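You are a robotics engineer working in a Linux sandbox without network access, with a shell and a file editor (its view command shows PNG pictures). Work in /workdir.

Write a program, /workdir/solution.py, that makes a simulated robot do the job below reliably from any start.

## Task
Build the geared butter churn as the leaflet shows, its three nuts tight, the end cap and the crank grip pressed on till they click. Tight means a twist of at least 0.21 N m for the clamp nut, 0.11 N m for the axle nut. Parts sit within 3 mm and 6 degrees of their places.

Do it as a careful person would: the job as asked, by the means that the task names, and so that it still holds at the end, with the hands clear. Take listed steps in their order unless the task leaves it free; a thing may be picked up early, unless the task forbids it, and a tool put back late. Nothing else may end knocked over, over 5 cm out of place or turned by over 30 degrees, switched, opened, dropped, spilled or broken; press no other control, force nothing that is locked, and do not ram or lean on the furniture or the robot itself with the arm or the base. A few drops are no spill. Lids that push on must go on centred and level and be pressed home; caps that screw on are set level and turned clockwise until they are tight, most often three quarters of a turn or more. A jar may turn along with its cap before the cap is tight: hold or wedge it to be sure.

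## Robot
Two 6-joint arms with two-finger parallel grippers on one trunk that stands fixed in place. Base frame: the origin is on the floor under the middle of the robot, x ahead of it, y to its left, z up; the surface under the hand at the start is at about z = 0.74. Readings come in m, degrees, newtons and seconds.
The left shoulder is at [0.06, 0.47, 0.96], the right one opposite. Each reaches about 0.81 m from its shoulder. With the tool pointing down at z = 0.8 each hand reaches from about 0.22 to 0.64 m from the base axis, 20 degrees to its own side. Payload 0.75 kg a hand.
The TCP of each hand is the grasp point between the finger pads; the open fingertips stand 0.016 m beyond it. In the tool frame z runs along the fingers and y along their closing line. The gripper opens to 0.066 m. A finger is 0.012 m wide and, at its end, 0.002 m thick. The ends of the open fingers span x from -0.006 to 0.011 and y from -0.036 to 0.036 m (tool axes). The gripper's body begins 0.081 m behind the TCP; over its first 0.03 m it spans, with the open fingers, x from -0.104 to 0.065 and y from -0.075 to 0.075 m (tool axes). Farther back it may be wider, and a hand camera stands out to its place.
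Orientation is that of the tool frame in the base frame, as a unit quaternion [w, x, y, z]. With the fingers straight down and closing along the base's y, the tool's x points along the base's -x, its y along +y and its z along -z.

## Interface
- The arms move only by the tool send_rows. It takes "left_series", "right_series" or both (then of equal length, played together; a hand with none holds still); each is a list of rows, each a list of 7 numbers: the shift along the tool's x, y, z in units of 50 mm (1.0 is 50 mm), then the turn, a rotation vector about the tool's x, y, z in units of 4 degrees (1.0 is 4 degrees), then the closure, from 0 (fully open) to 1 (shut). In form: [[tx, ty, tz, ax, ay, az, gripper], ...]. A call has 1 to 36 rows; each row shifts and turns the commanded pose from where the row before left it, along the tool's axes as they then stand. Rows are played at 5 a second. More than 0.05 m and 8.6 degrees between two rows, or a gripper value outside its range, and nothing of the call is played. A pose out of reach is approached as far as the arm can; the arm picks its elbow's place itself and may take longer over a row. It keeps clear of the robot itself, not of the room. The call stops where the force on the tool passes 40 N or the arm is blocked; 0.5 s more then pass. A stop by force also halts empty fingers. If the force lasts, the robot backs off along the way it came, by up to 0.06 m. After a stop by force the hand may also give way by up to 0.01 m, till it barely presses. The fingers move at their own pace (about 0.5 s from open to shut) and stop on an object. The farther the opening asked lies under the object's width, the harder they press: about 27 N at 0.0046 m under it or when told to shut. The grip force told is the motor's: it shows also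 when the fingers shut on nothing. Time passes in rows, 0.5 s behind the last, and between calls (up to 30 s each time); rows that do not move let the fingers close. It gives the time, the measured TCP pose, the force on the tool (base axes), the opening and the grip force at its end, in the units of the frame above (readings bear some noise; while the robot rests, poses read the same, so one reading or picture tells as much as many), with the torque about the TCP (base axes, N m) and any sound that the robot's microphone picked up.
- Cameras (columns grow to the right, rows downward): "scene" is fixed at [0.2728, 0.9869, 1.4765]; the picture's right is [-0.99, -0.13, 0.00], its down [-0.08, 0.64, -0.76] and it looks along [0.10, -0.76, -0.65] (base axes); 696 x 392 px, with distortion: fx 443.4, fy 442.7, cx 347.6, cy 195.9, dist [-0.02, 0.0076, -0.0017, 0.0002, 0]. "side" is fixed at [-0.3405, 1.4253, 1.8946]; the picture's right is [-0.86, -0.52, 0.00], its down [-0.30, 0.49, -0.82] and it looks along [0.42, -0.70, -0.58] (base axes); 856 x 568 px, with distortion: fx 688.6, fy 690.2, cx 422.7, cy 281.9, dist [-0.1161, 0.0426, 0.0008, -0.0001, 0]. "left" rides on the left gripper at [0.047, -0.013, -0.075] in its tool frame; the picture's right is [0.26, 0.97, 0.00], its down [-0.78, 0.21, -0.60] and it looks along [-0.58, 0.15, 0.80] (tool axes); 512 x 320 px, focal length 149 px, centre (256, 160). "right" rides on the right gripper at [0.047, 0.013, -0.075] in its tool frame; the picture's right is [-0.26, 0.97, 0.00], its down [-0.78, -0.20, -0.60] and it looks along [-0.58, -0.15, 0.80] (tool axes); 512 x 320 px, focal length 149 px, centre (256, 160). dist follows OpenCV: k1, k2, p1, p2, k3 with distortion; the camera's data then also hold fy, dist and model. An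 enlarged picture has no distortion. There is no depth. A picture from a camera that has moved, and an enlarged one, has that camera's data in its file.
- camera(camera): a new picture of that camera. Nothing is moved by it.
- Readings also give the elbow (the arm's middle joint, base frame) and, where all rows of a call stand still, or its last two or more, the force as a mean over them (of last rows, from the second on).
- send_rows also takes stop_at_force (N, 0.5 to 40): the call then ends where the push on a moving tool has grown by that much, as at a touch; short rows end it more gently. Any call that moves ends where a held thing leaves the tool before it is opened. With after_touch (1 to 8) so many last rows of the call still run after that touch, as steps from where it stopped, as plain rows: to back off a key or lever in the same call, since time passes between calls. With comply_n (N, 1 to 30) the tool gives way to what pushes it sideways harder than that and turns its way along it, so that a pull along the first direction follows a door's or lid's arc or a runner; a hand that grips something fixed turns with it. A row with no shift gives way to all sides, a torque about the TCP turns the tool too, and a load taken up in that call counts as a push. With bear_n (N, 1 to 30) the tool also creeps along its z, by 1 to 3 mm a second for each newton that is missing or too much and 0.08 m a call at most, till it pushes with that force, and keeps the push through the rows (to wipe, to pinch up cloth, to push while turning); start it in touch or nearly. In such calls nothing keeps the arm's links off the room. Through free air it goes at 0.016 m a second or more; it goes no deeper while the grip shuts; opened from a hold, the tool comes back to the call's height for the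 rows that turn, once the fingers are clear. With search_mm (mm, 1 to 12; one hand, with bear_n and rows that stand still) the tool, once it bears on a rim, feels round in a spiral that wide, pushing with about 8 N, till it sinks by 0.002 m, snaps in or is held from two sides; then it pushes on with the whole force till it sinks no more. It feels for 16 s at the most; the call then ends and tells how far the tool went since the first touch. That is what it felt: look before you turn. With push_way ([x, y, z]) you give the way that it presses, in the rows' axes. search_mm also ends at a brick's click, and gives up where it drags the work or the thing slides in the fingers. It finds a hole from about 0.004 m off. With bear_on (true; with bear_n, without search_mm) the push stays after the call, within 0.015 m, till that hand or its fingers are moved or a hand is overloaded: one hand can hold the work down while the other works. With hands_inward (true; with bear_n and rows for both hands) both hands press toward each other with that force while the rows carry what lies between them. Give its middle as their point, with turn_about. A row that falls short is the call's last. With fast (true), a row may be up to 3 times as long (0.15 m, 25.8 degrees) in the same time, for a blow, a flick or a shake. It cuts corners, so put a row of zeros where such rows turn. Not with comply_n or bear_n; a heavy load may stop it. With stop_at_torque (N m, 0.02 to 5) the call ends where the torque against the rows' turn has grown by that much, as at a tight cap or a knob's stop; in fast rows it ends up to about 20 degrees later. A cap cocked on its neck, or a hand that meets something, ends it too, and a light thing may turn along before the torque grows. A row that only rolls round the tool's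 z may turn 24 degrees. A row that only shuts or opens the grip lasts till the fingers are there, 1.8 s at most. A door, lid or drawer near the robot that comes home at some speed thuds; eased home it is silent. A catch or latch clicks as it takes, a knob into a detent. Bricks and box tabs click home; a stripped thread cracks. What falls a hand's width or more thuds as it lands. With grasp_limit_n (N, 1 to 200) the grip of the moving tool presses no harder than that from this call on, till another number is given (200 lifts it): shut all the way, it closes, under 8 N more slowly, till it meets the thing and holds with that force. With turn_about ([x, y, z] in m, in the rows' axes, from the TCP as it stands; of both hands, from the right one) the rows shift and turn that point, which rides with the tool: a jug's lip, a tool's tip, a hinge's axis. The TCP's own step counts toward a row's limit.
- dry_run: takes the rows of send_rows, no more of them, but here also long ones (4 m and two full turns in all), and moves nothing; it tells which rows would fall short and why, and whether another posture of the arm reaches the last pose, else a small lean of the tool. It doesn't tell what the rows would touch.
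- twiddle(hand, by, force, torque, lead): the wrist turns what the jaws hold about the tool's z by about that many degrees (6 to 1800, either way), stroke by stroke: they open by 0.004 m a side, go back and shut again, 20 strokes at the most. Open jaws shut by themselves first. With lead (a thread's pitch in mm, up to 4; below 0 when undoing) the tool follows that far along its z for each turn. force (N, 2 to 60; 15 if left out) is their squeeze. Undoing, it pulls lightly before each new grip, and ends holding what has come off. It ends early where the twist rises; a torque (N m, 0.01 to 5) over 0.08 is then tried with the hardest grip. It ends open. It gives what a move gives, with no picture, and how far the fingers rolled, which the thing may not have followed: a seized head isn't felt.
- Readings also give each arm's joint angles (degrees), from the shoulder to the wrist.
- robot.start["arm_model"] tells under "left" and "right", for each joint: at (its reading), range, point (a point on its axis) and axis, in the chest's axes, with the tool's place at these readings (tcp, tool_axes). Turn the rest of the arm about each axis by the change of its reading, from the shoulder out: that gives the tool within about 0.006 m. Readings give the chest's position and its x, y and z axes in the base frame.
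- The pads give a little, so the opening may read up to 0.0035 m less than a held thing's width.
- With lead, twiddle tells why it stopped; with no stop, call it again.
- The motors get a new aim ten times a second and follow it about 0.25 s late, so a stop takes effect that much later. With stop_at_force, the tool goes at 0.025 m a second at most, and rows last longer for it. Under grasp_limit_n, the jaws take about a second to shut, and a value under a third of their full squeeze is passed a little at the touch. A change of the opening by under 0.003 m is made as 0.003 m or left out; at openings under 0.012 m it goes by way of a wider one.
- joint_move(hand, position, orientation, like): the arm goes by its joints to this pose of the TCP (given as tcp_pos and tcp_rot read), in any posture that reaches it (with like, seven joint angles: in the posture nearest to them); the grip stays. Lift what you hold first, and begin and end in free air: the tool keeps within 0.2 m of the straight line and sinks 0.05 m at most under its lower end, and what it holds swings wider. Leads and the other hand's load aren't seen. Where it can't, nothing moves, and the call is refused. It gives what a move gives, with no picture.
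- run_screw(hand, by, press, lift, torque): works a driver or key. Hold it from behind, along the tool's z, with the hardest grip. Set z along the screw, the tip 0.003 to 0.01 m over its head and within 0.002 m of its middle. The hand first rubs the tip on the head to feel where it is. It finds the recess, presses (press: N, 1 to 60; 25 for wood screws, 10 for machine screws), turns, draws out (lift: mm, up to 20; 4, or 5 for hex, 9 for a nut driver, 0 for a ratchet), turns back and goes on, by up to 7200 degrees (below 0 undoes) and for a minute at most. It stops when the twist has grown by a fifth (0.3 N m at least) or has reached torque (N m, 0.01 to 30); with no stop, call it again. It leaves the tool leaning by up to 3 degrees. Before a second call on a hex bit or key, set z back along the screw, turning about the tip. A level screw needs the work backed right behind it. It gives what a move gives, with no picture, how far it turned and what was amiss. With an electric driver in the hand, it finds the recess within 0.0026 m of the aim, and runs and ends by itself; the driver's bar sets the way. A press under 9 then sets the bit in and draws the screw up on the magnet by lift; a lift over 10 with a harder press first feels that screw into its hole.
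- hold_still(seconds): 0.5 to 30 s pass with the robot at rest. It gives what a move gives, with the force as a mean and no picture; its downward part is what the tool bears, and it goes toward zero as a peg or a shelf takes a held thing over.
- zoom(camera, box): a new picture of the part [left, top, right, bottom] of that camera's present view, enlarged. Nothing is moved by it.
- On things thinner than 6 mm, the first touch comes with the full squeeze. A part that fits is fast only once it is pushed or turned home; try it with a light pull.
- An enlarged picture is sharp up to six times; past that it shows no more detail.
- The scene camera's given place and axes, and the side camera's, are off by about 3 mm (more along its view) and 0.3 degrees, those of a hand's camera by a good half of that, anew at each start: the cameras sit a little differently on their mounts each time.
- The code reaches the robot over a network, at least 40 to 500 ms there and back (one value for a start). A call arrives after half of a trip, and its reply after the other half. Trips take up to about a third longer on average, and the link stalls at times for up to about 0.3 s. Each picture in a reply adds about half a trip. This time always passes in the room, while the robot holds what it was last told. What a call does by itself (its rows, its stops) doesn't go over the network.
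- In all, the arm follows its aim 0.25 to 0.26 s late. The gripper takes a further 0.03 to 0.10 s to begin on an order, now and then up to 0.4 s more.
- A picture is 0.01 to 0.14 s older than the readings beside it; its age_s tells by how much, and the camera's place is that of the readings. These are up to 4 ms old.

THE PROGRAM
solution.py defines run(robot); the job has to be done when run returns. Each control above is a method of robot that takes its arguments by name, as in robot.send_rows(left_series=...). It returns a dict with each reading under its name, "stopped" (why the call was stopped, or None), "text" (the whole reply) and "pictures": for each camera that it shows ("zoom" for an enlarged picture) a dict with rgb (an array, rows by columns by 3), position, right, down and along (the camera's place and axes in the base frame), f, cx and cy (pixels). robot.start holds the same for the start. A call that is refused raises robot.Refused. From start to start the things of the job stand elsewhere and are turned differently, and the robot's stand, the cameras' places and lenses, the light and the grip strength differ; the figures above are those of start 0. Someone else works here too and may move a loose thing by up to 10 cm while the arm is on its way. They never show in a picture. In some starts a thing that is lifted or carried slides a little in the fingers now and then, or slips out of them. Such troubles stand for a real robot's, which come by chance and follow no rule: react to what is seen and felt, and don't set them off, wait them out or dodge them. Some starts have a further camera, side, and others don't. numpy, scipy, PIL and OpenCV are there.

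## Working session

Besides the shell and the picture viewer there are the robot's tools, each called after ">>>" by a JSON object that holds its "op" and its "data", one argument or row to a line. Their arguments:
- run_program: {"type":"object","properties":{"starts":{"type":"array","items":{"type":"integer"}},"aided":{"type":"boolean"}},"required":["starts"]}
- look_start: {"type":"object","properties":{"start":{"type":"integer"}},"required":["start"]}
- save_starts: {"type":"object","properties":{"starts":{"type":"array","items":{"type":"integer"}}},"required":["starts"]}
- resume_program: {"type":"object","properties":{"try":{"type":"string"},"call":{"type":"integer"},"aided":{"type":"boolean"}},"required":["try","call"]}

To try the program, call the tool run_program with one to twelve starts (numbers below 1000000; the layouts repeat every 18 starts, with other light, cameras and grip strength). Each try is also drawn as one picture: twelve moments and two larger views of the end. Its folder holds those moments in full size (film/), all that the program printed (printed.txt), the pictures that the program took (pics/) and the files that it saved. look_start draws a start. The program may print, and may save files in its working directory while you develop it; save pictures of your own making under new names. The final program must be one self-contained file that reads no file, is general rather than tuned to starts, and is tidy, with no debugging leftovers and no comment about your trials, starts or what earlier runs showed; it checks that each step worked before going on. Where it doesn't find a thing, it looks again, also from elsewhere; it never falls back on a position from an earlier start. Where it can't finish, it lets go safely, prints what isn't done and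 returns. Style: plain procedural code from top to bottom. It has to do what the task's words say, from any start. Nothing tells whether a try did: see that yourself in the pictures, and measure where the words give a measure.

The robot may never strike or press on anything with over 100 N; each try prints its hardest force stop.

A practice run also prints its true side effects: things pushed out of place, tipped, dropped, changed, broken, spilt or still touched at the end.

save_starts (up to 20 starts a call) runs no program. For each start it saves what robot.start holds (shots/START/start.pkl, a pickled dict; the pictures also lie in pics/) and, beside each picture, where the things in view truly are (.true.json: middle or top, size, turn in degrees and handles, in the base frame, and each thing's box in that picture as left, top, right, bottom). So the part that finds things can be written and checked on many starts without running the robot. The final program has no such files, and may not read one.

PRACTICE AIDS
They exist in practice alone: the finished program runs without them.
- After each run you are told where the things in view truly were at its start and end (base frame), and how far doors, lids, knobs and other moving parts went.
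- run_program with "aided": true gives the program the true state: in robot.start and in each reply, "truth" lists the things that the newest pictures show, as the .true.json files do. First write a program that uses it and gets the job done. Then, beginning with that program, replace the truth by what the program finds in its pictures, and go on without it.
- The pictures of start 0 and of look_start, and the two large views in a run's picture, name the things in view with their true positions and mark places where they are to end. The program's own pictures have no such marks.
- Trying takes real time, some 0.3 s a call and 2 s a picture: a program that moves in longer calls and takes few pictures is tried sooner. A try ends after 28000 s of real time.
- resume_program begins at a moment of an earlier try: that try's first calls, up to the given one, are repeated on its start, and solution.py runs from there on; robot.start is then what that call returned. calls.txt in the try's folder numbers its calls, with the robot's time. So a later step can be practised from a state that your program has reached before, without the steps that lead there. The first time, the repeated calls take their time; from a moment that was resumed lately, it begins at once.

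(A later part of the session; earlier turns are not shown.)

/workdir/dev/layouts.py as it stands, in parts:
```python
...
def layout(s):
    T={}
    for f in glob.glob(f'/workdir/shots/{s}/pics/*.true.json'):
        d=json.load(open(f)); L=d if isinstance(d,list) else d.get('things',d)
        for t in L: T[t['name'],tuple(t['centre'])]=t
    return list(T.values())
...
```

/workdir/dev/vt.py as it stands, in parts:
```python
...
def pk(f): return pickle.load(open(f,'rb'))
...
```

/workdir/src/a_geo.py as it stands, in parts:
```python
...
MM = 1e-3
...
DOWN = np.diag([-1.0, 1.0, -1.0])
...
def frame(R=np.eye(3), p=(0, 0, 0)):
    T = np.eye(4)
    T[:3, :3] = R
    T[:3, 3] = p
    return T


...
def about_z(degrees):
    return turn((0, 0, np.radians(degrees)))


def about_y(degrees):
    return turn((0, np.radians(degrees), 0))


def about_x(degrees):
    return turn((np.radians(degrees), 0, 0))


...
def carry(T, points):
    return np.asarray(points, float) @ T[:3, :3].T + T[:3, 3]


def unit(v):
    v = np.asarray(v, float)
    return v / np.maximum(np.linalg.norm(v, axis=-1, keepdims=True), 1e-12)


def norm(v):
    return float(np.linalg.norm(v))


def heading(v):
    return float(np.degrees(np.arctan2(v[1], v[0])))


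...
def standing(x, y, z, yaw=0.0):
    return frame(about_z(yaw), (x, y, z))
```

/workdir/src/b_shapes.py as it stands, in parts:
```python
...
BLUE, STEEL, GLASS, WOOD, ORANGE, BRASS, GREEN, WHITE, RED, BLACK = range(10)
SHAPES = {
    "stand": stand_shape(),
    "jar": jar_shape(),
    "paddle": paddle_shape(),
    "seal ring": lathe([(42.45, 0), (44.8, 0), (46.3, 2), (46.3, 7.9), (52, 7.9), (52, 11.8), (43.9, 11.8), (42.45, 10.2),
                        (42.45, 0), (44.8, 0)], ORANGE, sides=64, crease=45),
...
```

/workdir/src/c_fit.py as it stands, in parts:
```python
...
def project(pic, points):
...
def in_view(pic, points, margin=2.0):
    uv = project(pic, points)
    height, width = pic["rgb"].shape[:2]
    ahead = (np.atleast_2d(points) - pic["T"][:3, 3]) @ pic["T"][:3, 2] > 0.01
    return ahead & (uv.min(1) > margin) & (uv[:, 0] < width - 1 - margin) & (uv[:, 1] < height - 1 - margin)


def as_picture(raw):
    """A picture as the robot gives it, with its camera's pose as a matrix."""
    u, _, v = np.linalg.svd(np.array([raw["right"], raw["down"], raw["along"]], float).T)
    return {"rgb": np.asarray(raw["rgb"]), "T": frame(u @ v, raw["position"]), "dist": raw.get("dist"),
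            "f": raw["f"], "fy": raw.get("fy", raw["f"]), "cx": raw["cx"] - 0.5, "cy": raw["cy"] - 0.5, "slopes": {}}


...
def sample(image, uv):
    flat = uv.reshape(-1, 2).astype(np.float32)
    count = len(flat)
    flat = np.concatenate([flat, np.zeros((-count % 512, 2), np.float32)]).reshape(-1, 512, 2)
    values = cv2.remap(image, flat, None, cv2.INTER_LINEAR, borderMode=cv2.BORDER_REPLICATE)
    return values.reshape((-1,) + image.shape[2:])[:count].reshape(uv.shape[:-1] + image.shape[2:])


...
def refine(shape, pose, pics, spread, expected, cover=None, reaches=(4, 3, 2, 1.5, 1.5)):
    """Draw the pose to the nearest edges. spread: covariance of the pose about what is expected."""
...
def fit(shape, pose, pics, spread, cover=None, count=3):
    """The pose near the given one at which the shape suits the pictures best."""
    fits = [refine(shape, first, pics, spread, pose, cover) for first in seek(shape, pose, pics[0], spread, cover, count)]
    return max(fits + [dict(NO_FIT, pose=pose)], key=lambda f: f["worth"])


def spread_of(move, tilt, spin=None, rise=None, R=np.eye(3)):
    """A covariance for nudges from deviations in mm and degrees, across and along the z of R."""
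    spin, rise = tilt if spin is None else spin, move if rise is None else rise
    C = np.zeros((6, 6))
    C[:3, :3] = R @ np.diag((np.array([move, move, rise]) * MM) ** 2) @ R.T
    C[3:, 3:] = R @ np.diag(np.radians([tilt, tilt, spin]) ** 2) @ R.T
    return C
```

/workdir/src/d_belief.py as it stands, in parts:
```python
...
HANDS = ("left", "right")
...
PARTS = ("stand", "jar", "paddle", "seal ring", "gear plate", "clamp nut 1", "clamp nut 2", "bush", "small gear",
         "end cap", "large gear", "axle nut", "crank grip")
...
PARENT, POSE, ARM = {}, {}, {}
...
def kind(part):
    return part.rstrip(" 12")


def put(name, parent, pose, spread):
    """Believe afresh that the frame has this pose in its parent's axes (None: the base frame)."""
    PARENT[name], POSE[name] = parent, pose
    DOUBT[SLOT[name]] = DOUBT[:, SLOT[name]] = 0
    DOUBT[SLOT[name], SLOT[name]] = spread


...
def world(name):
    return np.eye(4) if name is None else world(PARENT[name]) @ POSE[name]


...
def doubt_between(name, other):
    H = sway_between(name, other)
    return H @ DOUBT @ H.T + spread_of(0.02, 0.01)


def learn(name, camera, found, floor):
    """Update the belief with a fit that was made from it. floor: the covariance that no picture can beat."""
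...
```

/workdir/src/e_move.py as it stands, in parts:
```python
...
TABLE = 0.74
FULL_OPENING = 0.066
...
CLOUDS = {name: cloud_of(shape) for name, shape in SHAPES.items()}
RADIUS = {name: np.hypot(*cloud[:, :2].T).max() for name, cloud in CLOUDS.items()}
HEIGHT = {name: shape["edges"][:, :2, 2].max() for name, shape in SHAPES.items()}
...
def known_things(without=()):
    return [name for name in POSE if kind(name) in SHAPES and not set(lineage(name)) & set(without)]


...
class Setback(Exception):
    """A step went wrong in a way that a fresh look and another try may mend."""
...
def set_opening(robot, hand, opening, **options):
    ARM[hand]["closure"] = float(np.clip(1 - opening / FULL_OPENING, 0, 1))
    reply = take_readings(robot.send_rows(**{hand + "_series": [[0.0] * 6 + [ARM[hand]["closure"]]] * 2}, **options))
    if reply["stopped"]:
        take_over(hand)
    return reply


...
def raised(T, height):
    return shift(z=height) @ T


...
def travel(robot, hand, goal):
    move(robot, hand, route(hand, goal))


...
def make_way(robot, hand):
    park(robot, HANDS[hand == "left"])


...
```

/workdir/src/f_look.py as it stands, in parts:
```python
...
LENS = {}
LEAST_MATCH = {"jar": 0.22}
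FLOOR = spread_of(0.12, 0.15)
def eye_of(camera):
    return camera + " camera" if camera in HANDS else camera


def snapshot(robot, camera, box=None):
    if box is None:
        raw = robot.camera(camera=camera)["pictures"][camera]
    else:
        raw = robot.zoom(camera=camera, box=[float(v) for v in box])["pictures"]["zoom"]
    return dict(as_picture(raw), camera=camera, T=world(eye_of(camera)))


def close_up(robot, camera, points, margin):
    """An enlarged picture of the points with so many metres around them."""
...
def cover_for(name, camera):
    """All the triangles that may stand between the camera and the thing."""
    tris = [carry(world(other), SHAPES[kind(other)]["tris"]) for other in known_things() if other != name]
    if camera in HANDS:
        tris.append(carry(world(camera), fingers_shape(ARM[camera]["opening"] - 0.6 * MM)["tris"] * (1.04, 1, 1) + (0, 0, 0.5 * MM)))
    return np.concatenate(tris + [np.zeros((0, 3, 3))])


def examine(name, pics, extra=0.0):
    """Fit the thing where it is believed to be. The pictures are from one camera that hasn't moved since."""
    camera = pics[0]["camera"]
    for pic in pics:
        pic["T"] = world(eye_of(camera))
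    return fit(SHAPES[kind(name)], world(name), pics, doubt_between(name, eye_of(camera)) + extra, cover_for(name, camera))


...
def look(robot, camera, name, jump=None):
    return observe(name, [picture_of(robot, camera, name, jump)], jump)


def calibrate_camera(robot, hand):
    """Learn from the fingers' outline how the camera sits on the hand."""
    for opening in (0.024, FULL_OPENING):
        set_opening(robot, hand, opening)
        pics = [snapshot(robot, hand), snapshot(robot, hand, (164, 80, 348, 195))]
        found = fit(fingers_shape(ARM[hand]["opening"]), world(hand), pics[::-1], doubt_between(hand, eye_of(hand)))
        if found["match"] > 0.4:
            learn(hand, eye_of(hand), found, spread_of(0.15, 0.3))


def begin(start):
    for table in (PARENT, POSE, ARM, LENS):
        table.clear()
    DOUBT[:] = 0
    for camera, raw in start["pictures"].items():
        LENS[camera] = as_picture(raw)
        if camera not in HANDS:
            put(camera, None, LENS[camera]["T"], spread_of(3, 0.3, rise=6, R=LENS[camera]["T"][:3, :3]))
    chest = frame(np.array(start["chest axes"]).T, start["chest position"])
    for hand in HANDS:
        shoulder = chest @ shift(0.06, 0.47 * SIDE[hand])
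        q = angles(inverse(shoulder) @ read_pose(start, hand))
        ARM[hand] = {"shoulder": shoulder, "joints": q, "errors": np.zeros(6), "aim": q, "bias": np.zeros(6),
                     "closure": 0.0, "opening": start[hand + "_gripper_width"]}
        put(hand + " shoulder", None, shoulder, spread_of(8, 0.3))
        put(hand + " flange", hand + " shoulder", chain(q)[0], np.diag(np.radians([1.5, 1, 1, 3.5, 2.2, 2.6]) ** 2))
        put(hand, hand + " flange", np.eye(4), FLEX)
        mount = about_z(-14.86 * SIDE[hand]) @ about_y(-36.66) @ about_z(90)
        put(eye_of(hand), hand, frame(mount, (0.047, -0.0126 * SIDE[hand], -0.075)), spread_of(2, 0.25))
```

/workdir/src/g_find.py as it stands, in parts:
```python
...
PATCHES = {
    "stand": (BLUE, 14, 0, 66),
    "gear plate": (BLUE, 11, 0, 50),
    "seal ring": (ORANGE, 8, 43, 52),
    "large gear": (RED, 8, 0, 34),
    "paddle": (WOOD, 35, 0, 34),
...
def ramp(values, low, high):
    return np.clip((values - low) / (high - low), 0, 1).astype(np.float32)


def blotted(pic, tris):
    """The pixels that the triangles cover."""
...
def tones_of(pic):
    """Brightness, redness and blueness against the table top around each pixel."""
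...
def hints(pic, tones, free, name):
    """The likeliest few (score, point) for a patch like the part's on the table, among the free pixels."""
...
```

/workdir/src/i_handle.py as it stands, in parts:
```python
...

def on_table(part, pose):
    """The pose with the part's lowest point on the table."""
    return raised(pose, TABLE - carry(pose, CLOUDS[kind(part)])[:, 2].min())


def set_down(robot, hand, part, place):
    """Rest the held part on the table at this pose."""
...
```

```bash
cd /workdir
cat >> src/g_find.py <<'E'


def forget(name):
    put(name, None, None, 0)
    del PARENT[name], POSE[name]


def on_table(part, pose):
    """The pose with the part's lowest point on the table."""
    return raised(pose, TABLE - carry(pose, CLOUDS[kind(part)])[:, 2].min())


def postures(name, point):
    """Poses of the part around the point: those that it is laid out in, and those that it may fall into."""
    yaws = {"stand": range(0, 180, 20), "gear plate": range(0, 360, 20), "paddle": range(0, 90, 22)}.get(name, (0,))
    erect = [about_z(yaw) for yaw in yaws]
    lying = [about_z(yaw) @ about_y(87 if name == "crank grip" else 90) @ about_z(45) for yaw in range(0, 360, 20)]
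    fallen = [R @ about_x(180) for R in erect] * (name != "paddle") + lying * (RADIUS[name] < 1.2 * HEIGHT[name])
    groups = (lying + erect, fallen[:1]) if name == "crank grip" else (erect, fallen * (name != "stand"))
    return [[on_table(name, frame(R, point - R[:, 2] * HEIGHT[name] * (0.25 if name == "paddle" else 0.5))) for R in group] for group in groups]


def only(shape, chosen):
    return dict(shape, strength=1.0 * chosen)


# For parts that look nearly alike in several poses: the edges that tell these apart, and the changes between them.
TELLTALES = {
    "large gear": (only(SHAPES["large gear"], SHAPES["large gear"]["colour"] == STEEL), [standing(0, 0, 0, k * 360 / 28) for k in range(28)]),
    "small gear": (only(SHAPES["small gear"], np.abs(SHAPES["small gear"]["edges"][:, 0, :2]).max(1) < 4 * MM),
                   [standing(0, 0, 0, yaw) for yaw in (0, 30, 60)]),
}


def tell_apart(name, pic):
    """Choose among the poses that look alike. Says whether the one that was believed stands."""
    if name not in TELLTALES:
        return True
    shape, changes = TELLTALES[name]
    pic["T"], cover = world(eye_of(pic["camera"])), cover_for(name, pic["camera"])
    worths = [refine(shape, world(name) @ T, [pic], spread_of(0.3, 0.3), world(name) @ T, cover, (2, 1.5))["worth"] for T in changes]
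    best = int(np.argmax(worths)) * (max(worths) > worths[0] + 0.08)
    POSE[name] = POSE[name] @ changes[best]
    return best == 0


def identify(robot, camera, part, point):
    """Take a close look at a hint, and learn the part's pose if it is there."""
    name, eye = kind(part), eye_of(camera)
    usual, fallen = postures(name, point)
    loose = spread_of(60, 1.5 if name == "crank grip" else 0.05, 9, 0.5 if name == "crank grip" else 0.1)
    put(part, None, usual[0], loose)
    ray, slack = unit(point - world(eye)[:3, 3]), (1.5 + 0.2 * PATCHES[name][3]) * MM
    sighted = np.kron(np.diag([1, 0]), np.eye(3) - np.outer(ray, ray)) / slack ** 2
    spread = np.linalg.inv(np.linalg.inv(doubt_between(part, eye)) + sighted)
    pic = close_up(robot, camera, np.concatenate([carry(pose, CLOUDS[name]) for pose in usual]), 2 * slack)
    cover, fits = cover_for(part, camera), []
    for poses, penalty in ((usual, 0), (fallen, 0.1)):
        if not any(found["match"] > 0.7 for _, _, found in fits):
            found = [fit(SHAPES[name], pose, [pic], spread, cover, 1 + (len(poses) < 3)) for pose in poses]
            fits += [(f["worth"] - penalty, pose, f) for f, pose in zip(found, poses)]
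    worth, POSE[part], found = max(fits, key=lambda f: f[0])
    if worth < LEAST_MATCH.get(name, 0.42) + 0.08 or found["seen"] < 60:
        forget(part)
        return False
    learn(part, eye, found, FLOOR)
    tell_apart(part, pic)
    return True


def find_leaflet(pic, tones):
    """The easel faces the robot, and its board is the one large field of fine print."""
    bright = tones[:, :, 0]
    contrast = np.sqrt(np.maximum(cv2.blur(bright ** 2, (9, 9)) - cv2.blur(bright, (9, 9)) ** 2, 0))
    busy = ramp(contrast, 0.05, 0.15) * ramp(cv2.dilate(bright, np.ones((9, 9))), -0.4, -0.15)
    u, v = np.meshgrid(np.linspace(-1.25, 1.25, 11), np.linspace(-1.25, 1.25, 9))
    points = np.stack([210 * u, 75 * v - 18, 131 * v + 134], -1).reshape(-1, 3) * MM
    reach = np.maximum(np.abs(u), np.abs(v)).ravel()
    weights = (reach < 0.95) / (reach < 0.95).sum() - (reach > 1.2) / (reach > 1.2).sum()
    poses = [standing(x, y, TABLE, yaw) for x in np.arange(0.55, 1.0, 0.03) for y in np.arange(-0.6, 0.61, 0.03) for yaw in range(-110, -60, 10)]
    spots = np.concatenate([carry(pose, points) for pose in poses])
    scores = (sample(busy, project(pic, spots)) * in_view(pic, spots)).reshape(len(poses), -1) @ weights
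    eye = eye_of(pic["camera"])
    put("leaflet", None, poses[np.argmax(scores)], spread_of(20, 0.05, 5, 0.5))
    found = examine("leaflet", [pic])
    if scores.max() > 0.25 and found["match"] > 0.5:
        learn("leaflet", eye, found, spread_of(3, 1))
    else:
        forget("leaflet")


def missing():
    return sorted((part for part in PARTS if part not in POSE), key=lambda part: list(PATCHES).index(kind(part)))


def scan(robot, camera):
    """Look through the camera for all that hasn't been found."""
    pic = snapshot(robot, camera)
    tones = tones_of(pic)
    if "leaflet" not in POSE:
        find_leaflet(pic, tones)
    for part in missing():
        pic["T"] = world(eye_of(camera))
        free = 1 - cv2.dilate(blotted(pic, cover_for(part, camera)), np.ones((5, 5))).astype(np.float32)
        any(identify(robot, camera, part, point) for _, point in hints(pic, tones, free, kind(part)))


STATIONS = (("left", 0.34, 0.33), ("right", 0.34, -0.12), ("left", 0.36, 0.08), ("left", 0.34, 0.6), ("right", 0.34, -0.38),
            ("left", 0.5, 0.38), ("right", 0.48, -0.1), ("left", 0.24, 0.2), ("right", 0.3, 0.1), ("left", 0.48, 0.15))


def visit(robot, hand, x, y):
    """Hold the hand's camera high over a place, and square it with the things that are known there."""
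    make_way(robot, hand)
    yaw = heading((x, y) - ARM[hand]["shoulder"][:2, 3]) / 2
    travel(robot, hand, frame(about_z(yaw) @ about_y(-20) @ DOWN, (x, y, 1.06)))
    if not ARM[hand]["calibrated"]:
        calibrate_camera(robot, hand)
    set_opening(robot, hand, FULL_OPENING)
    lens = dict(LENS[hand], T=world(eye_of(hand)))
    ranked = sorted((name for name in known_things() if name in PARTS), key=lambda name: list(PATCHES).index(kind(name)))
    for name in ranked:
        spot = world(name)[:3, 3]
        if in_view(lens, spot, 25)[0] and project(lens, spot)[0, 1] < 175 and norm(spot - lens["T"][:3, 3]) < 0.62:
            look(robot, hand, name)


def search(robot, least=0):
    """Look from one place after another till everything is found, and from so many places at least."""
    for count, (hand, x, y) in enumerate(STATIONS):
        for camera in set(LENS) - set(HANDS):
            if missing():
                scan(robot, camera)
        if not missing() and count >= least:
            return
        visit(robot, hand, x, y)
        scan(robot, hand)
    if missing():
        raise Setback(f"the {missing()[0]} isn't to be seen")
E
python3 - <<'E'
import re
p='/workdir/src/i_handle.py'; s=open(p).read()
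s=s.replace('''def on_table(part, pose):
    """The pose with the part's lowest point on the table."""
    return raised(pose, TABLE - carry(pose, CLOUDS[kind(part)])[:, 2].min())


''','')
open(p,'w').write(s)
p='/workdir/src/g_find.py'; s=open(p).read()
s=s.replace("for camera in set(LENS) - set(HANDS):\n            if missing():","for camera in LENS:\n            if missing() and camera not in HANDS:")
open(p,'w').write(s)
p='/workdir/src/f_look.py'; s=open(p).read()
s=s.replace('''            learn(hand, eye_of(hand), found, spread_of(0.15, 0.3))
''','''            learn(hand, eye_of(hand), found, spread_of(0.15, 0.3))
            ARM[hand]["calibrated"] = True
''').replace('''"closure": 0.0, "opening": start[hand + "_gripper_width"]}''','''"closure": 0.0, "opening": start[hand + "_gripper_width"], "calibrated": False}''')
open(p,'w').write(s)
E
cat > dev/t_easel.py <<'E'
from layouts import *
for s in range(18):
    st=pk(f'/workdir/shots/{s}/start.pkl'); out=[]
    for c in ('scene','side','right'):
        begin(st); p=dict(as_picture(st['pictures'][c]),camera=c); p['T']=world(eye_of(c)); t0=time.time(); find_leaflet(p,tones_of(p))
        out.append('%.3f %.3f %4.0f'%(*POSE['leaflet'][:2,3],heading(POSE['leaflet'][:3,0])) if 'leaflet' in POSE else '-'*17)
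    print(s,' | '.join(out),'%.1fs'%(time.time()-t0),[(t['centre'],t['yaw']) for t in layout(s) if t['name']=='leaflet'])
E
cd dev; python3 t_easel.py
```

```text
0 0.724 -0.120  -86 | 0.729 -0.116  -86 | 0.671 -0.112 -101 0.2s [([0.732, -0.122, 0.873], -86.0)]
1 0.830 -0.218  -82 | 0.835 -0.215  -82 | 0.829 -0.249  -87 0.2s []
2 0.837 -0.018  -81 | 0.826 -0.025  -81 | 0.836 -0.024  -81 0.2s []
3 0.751 -0.111  -95 | 0.755 -0.095  -93 | 0.774 -0.114  -97 0.2s [([0.754, -0.101, 0.873], -94.0)]
4 0.745 -0.215  -98 | 0.746 -0.218  -98 | 0.743 -0.208  -95 0.2s []
5 0.764 -0.147  -93 | 0.761 -0.149  -92 | 0.768 -0.180  -97 0.2s []
6 0.820 -0.205 -104 | 0.816 -0.222 -105 | ----------------- 0.2s []
7 0.763 -0.168  -93 | 0.769 -0.169  -93 | 0.767 -0.123 -106 0.2s []
8 0.756 -0.218  -69 | 0.761 -0.233  -70 | 0.799 -0.186  -77 0.2s []
9 0.906 -0.051  -78 | 0.903 -0.044  -78 | 0.939 -0.056  -72 0.2s []
10 0.809 -0.287  -97 | 0.805 -0.284  -97 | 0.810 -0.325 -100 0.2s []
11 0.780 -0.110  -92 | 0.787 -0.105  -92 | 0.783 -0.092  -91 0.2s []
12 0.763 -0.207  -97 | 0.778 -0.211  -96 | ----------------- 0.2s []
13 0.711 -0.260  -93 | 0.707 -0.250  -92 | 0.705 -0.219  -89 0.2s [([0.707, -0.251, 0.873], -92.0)]
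14 0.791 -0.176  -94 | 0.799 -0.174  -94 | 0.796 -0.165  -94 0.2s []
15 0.762 -0.291  -94 | 0.763 -0.290  -94 | 0.765 -0.275  -93 0.2s []
16 0.794 -0.131 -104 | 0.796 -0.127 -104 | 0.792 -0.144 -105 0.3s []
17 0.823 -0.149  -83 | 0.826 -0.152  -82 | 0.850 -0.152  -78 0.2s [([0.825, -0.147, 0.873], -82.0)]
```

```bash
cd /workdir; grep -v "^\[[0-9]* [0-9]*s\]  o\|wide" runs/028_start0/printed.txt | tail -22 | cut -c1-220; echo; grep -v "^\[[0-9]* [0-9]*s\]  o\|wide" runs/029_start0/printed.txt | head -24| cut -c1-220; grep -v "^\[[0-9]* [0-9]*s\]  o\|wide" runs/030_start0/printed.txt | tail -18| cut -c1-220; cat runs/029_start0/solution.py 2>/dev/null | tail -3; ls runs/030_start0 | grep -v "^o"
```

```text
[558 651s] lower end cap from 5.0 False [ 0.1 -0.3  1.8 -0.5 -0.1  0. ] sd [0.5 0.5 0.6 0.3 0.5 1.5] F[0.5, 0.3, 13.0] T[0.22, 0.18, -0.06] w15.0 g27
[558 651s] CHECKPOINT capon
clock: 651.2
left_tcp_pos: [0.4566, 0.2262, 0.9252]
left_tcp_rot: [-0.01, 0.331, 0.943, -0.024]
left_ft_force: [0.5, 0.3, 13.0]
left_torque: [0.22, 0.18, -0.06]
left_gripper_width: 0.015
left_gripper_force: 27.3
left_joint angles: [30.3, 24.6, 0.0, 81.5, 3.1, 74.5, -9.3]
left_elbow: [0.215, 0.3798, 1.2082]
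right_tcp_pos: [0.3265, -0.6283, 1.0254]
right_tcp_rot: [-0.002, 0.217, 0.976, 0.014]
right_ft_force: [-0.6, -0.5, -1.0]
right_torque: [0.0, -0.04, 0.03]
right_gripper_width: 0.0659
right_gripper_force: 0.0
right_joint angles: [-31.6, -8.3, 0.0, 106.1, 1.4, 83.1, -6.7]
right_elbow: [0.0731, -0.478, 1.2652]
left joints allow a turn about the tool's z of: [160.0, -180.0]
chest position: [-0.0001, 0.0, 0.96]
chest axes: [[1.0, 0.0, 0.0003], [0.0, 1.0, 0.0], [-0.0003, 0.0, 1.0]]

[559 652s] -4 2.1 F[0.0, 0.2, 13.6] T[0.22, 0.2, -0.01] w15.0 g27
[560 653s] -6 1.9 F[-0.3, 0.5, 14.9] T[0.24, 0.23, 0.01] w15.0 g27
[561 654s] send_rows {'heard': 'snap'}
[561 654s] TEXT ['heard: snap']
[561 654s] -8 1.1 F[-2.0, 1.2, 16.5] T[0.23, 0.28, -0.01] w15.0 g27
[562 655s] -10 1.0 F[-2.7, 2.3, 18.3] T[0.18, 0.36, -0.07] w15.0 g28
[563 657s] -12 0.8 F[-5.4, 2.5, 19.3] T[0.24, 0.22, -0.01] w15.0 g27
[564 658s] -14 -0.2 F[-10.2, 6.6, 17.2] T[-0.01, -0.01, -0.1] w15.4 g27
[565 659s] -16 -0.7 F[-4.9, 2.9, 20.2] T[0.25, 0.34, -0.02] w15.0 g27
[566 660s] -18 -2.2 F[-5.2, 3.0, 21.1] T[0.27, 0.31, -0.02] w15.0 g27
[567 661s] -20 -3.5 F[-8.1, 5.6, 18.9] T[0.24, 0.16, 0.01] w15.0 g27
[571 665s] seated end cap [-0.26 -0.08  0.44] 0.0 deg
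[571 665s]   truth end cap [0.455, 0.229, 0.911] yaw -82.0 tilt 0 [0.904, 0.919]
[571 665s] CHECKPOINT cap
[595 694s] took right large gear tilt 0 in hand [-0.8  0.   0.4 -0.3 -0.1 -0. ] F[-0.4, -0.9, -5.5] T[0.09, -0.06, 0.0] w21.1 g27
[604 705s] set down large gear [ 2.4  1.8  0.  -0.   0.   1. ] [342.42   1.82 740.  ]
[604 705s]   truth large gear [0.345, 0.003, 0.754] yaw 26.0 tilt 0 [0.74, 0.768]
[617 728s] took left large gear tilt 1 in hand [ 0.   0.2 -0.5 -0.4 -0.1 -0.1] F[1.8, -4.0, -5.9] T[-0.03, -0.06, 0.02] w21.4 g27
[635 746s] lower large gear from 38.0 False [ 0.5  0.1 18.3 -0.1 -0.   0. ] sd [0.7 0.7 0.8 0.3 0.3 0.2] F[3.6, -1.1, 1.0] T[0.07, 0.11, 0.04] w21.4 g27
[646 755s] lower large gear from 16.3 True [ 0.8  0.3 -0.5 -0.5 -0.2  0.2] sd [0.5 0.5 0.6 0.3 0.3 0.2] F[-4.1, 0.8, 7.5] T[0.25, 0.15, 0.04] w21.4 g27
[650 759s] seated large gear [-0.2   0.26  0.03] 0.4 deg
[650 759s]   truth large gear [0.504, 0.234, 0.898] yaw -49.0 tilt 0 [0.884, 0.912]
[650 759s] CHECKPOINT largegear
[664 777s] took left axle nut tilt -1 in hand [ 0.5  0.1 -0.3 -0.2  0.8 -0.3] F[0.1, -0.4, -4.7] T[-0.07, -0.1, 0.0] w23.0 g27
[829 1008s] took left crank grip tilt 44 in hand [ 0.5 -0.6  0.5  1.   0.   0.3] F[3.6, -5.1, -6.0] T[-0.04, -0.1, 0.04] w21.4 g27
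[839 1026s] set down crank grip [-0.3 -0.1 -0.  -0.  -0.   0.6] [399.74 419.88 740.  ]
[839 1026s]   truth crank grip [0.401, 0.419, 0.764] yaw -32.0 tilt 0 [0.74, 0.788]
[851 1042s] took left crank grip tilt -1 in hand [-0.7 -0.1  0.4  0.2 -0.4 -0.7] F[-0.3, -0.3, -3.8] T[-0.06, -0.14, -0.02] w21.1 g27
[867 1057s] lower crank grip from 16.0 False [ 0.9 -0.4 16.1 -0.3 -0.3  0. ] sd [0.4 0.4 0.4 0.2 0.2 1.1] F[1.7, -1.3, 2.4] T[0.04, 0.16, 0.01] w21.1 g27
[878 1066s] send_rows {'heard': 'snap'}
[878 1066s] lower crank grip from 14.1 True [ 2.1  0.6 -0.3 -0.5 -0.2  0.3] sd [0.4 0.4 0.4 0.2 0.2 1. ] F[-4.4, 1.2, 4.9] T[-0.02, -0.1, 0.08] w21.1 g27
[878 1066s] CHECKPOINT gripon
[879 1067s] -4 -0.1 F[3.2, -0.2, 4.7] T[-0.11, 0.1, -0.07] w21.1 g27
[880 1068s] -7 -0.4 F[2.9, -1.4, 10.7] T[0.21, 0.21, -0.01] w21.1 g27
[881 1069s] -10 -0.5 F[-0.1, 1.5, 11.1] T[0.11, 0.25, 0.05] w21.1 g26
[882 1070s] -13 -0.6 F[0.4, 0.5, 16.2] T[0.24, 0.27, -0.11] w21.1 g27
[883 1071s] -16 -0.8 F[-6.9, 2.5, 14.5] T[0.13, 0.09, -0.03] w21.1 g27
[884 1072s] -19 -1.0 F[0.1, 0.4, 19.7] T[0.24, 0.26, -0.01] w21.1 g26
[885 1074s] -22 -2.1 F[-8.5, 4.5, 17.4] T[-0.11, -0.05, -0.13] w21.1 g27
[886 1075s] -25 -3.1 F[-0.7, -0.2, 20.6] T[0.13, 0.16, -0.02] w21.1 g27
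[890 1079s] seated crank grip [1.27 0.42 0.05] 0.1 deg
[890 1079s]   truth crank grip [0.526, 0.25, 0.916] yaw 26.0 tilt 0 [0.892, 0.94]
    DEV['verbose']=1
    fit_part(robot,'large gear'); DEV['verbose']=0
    part='axle nut'; insert(robot,part,fetch(robot,part)); checkpoint('axleon')
calls.txt
cp
film
film.png
loads.txt
pics
printed.txt
solution.py
```

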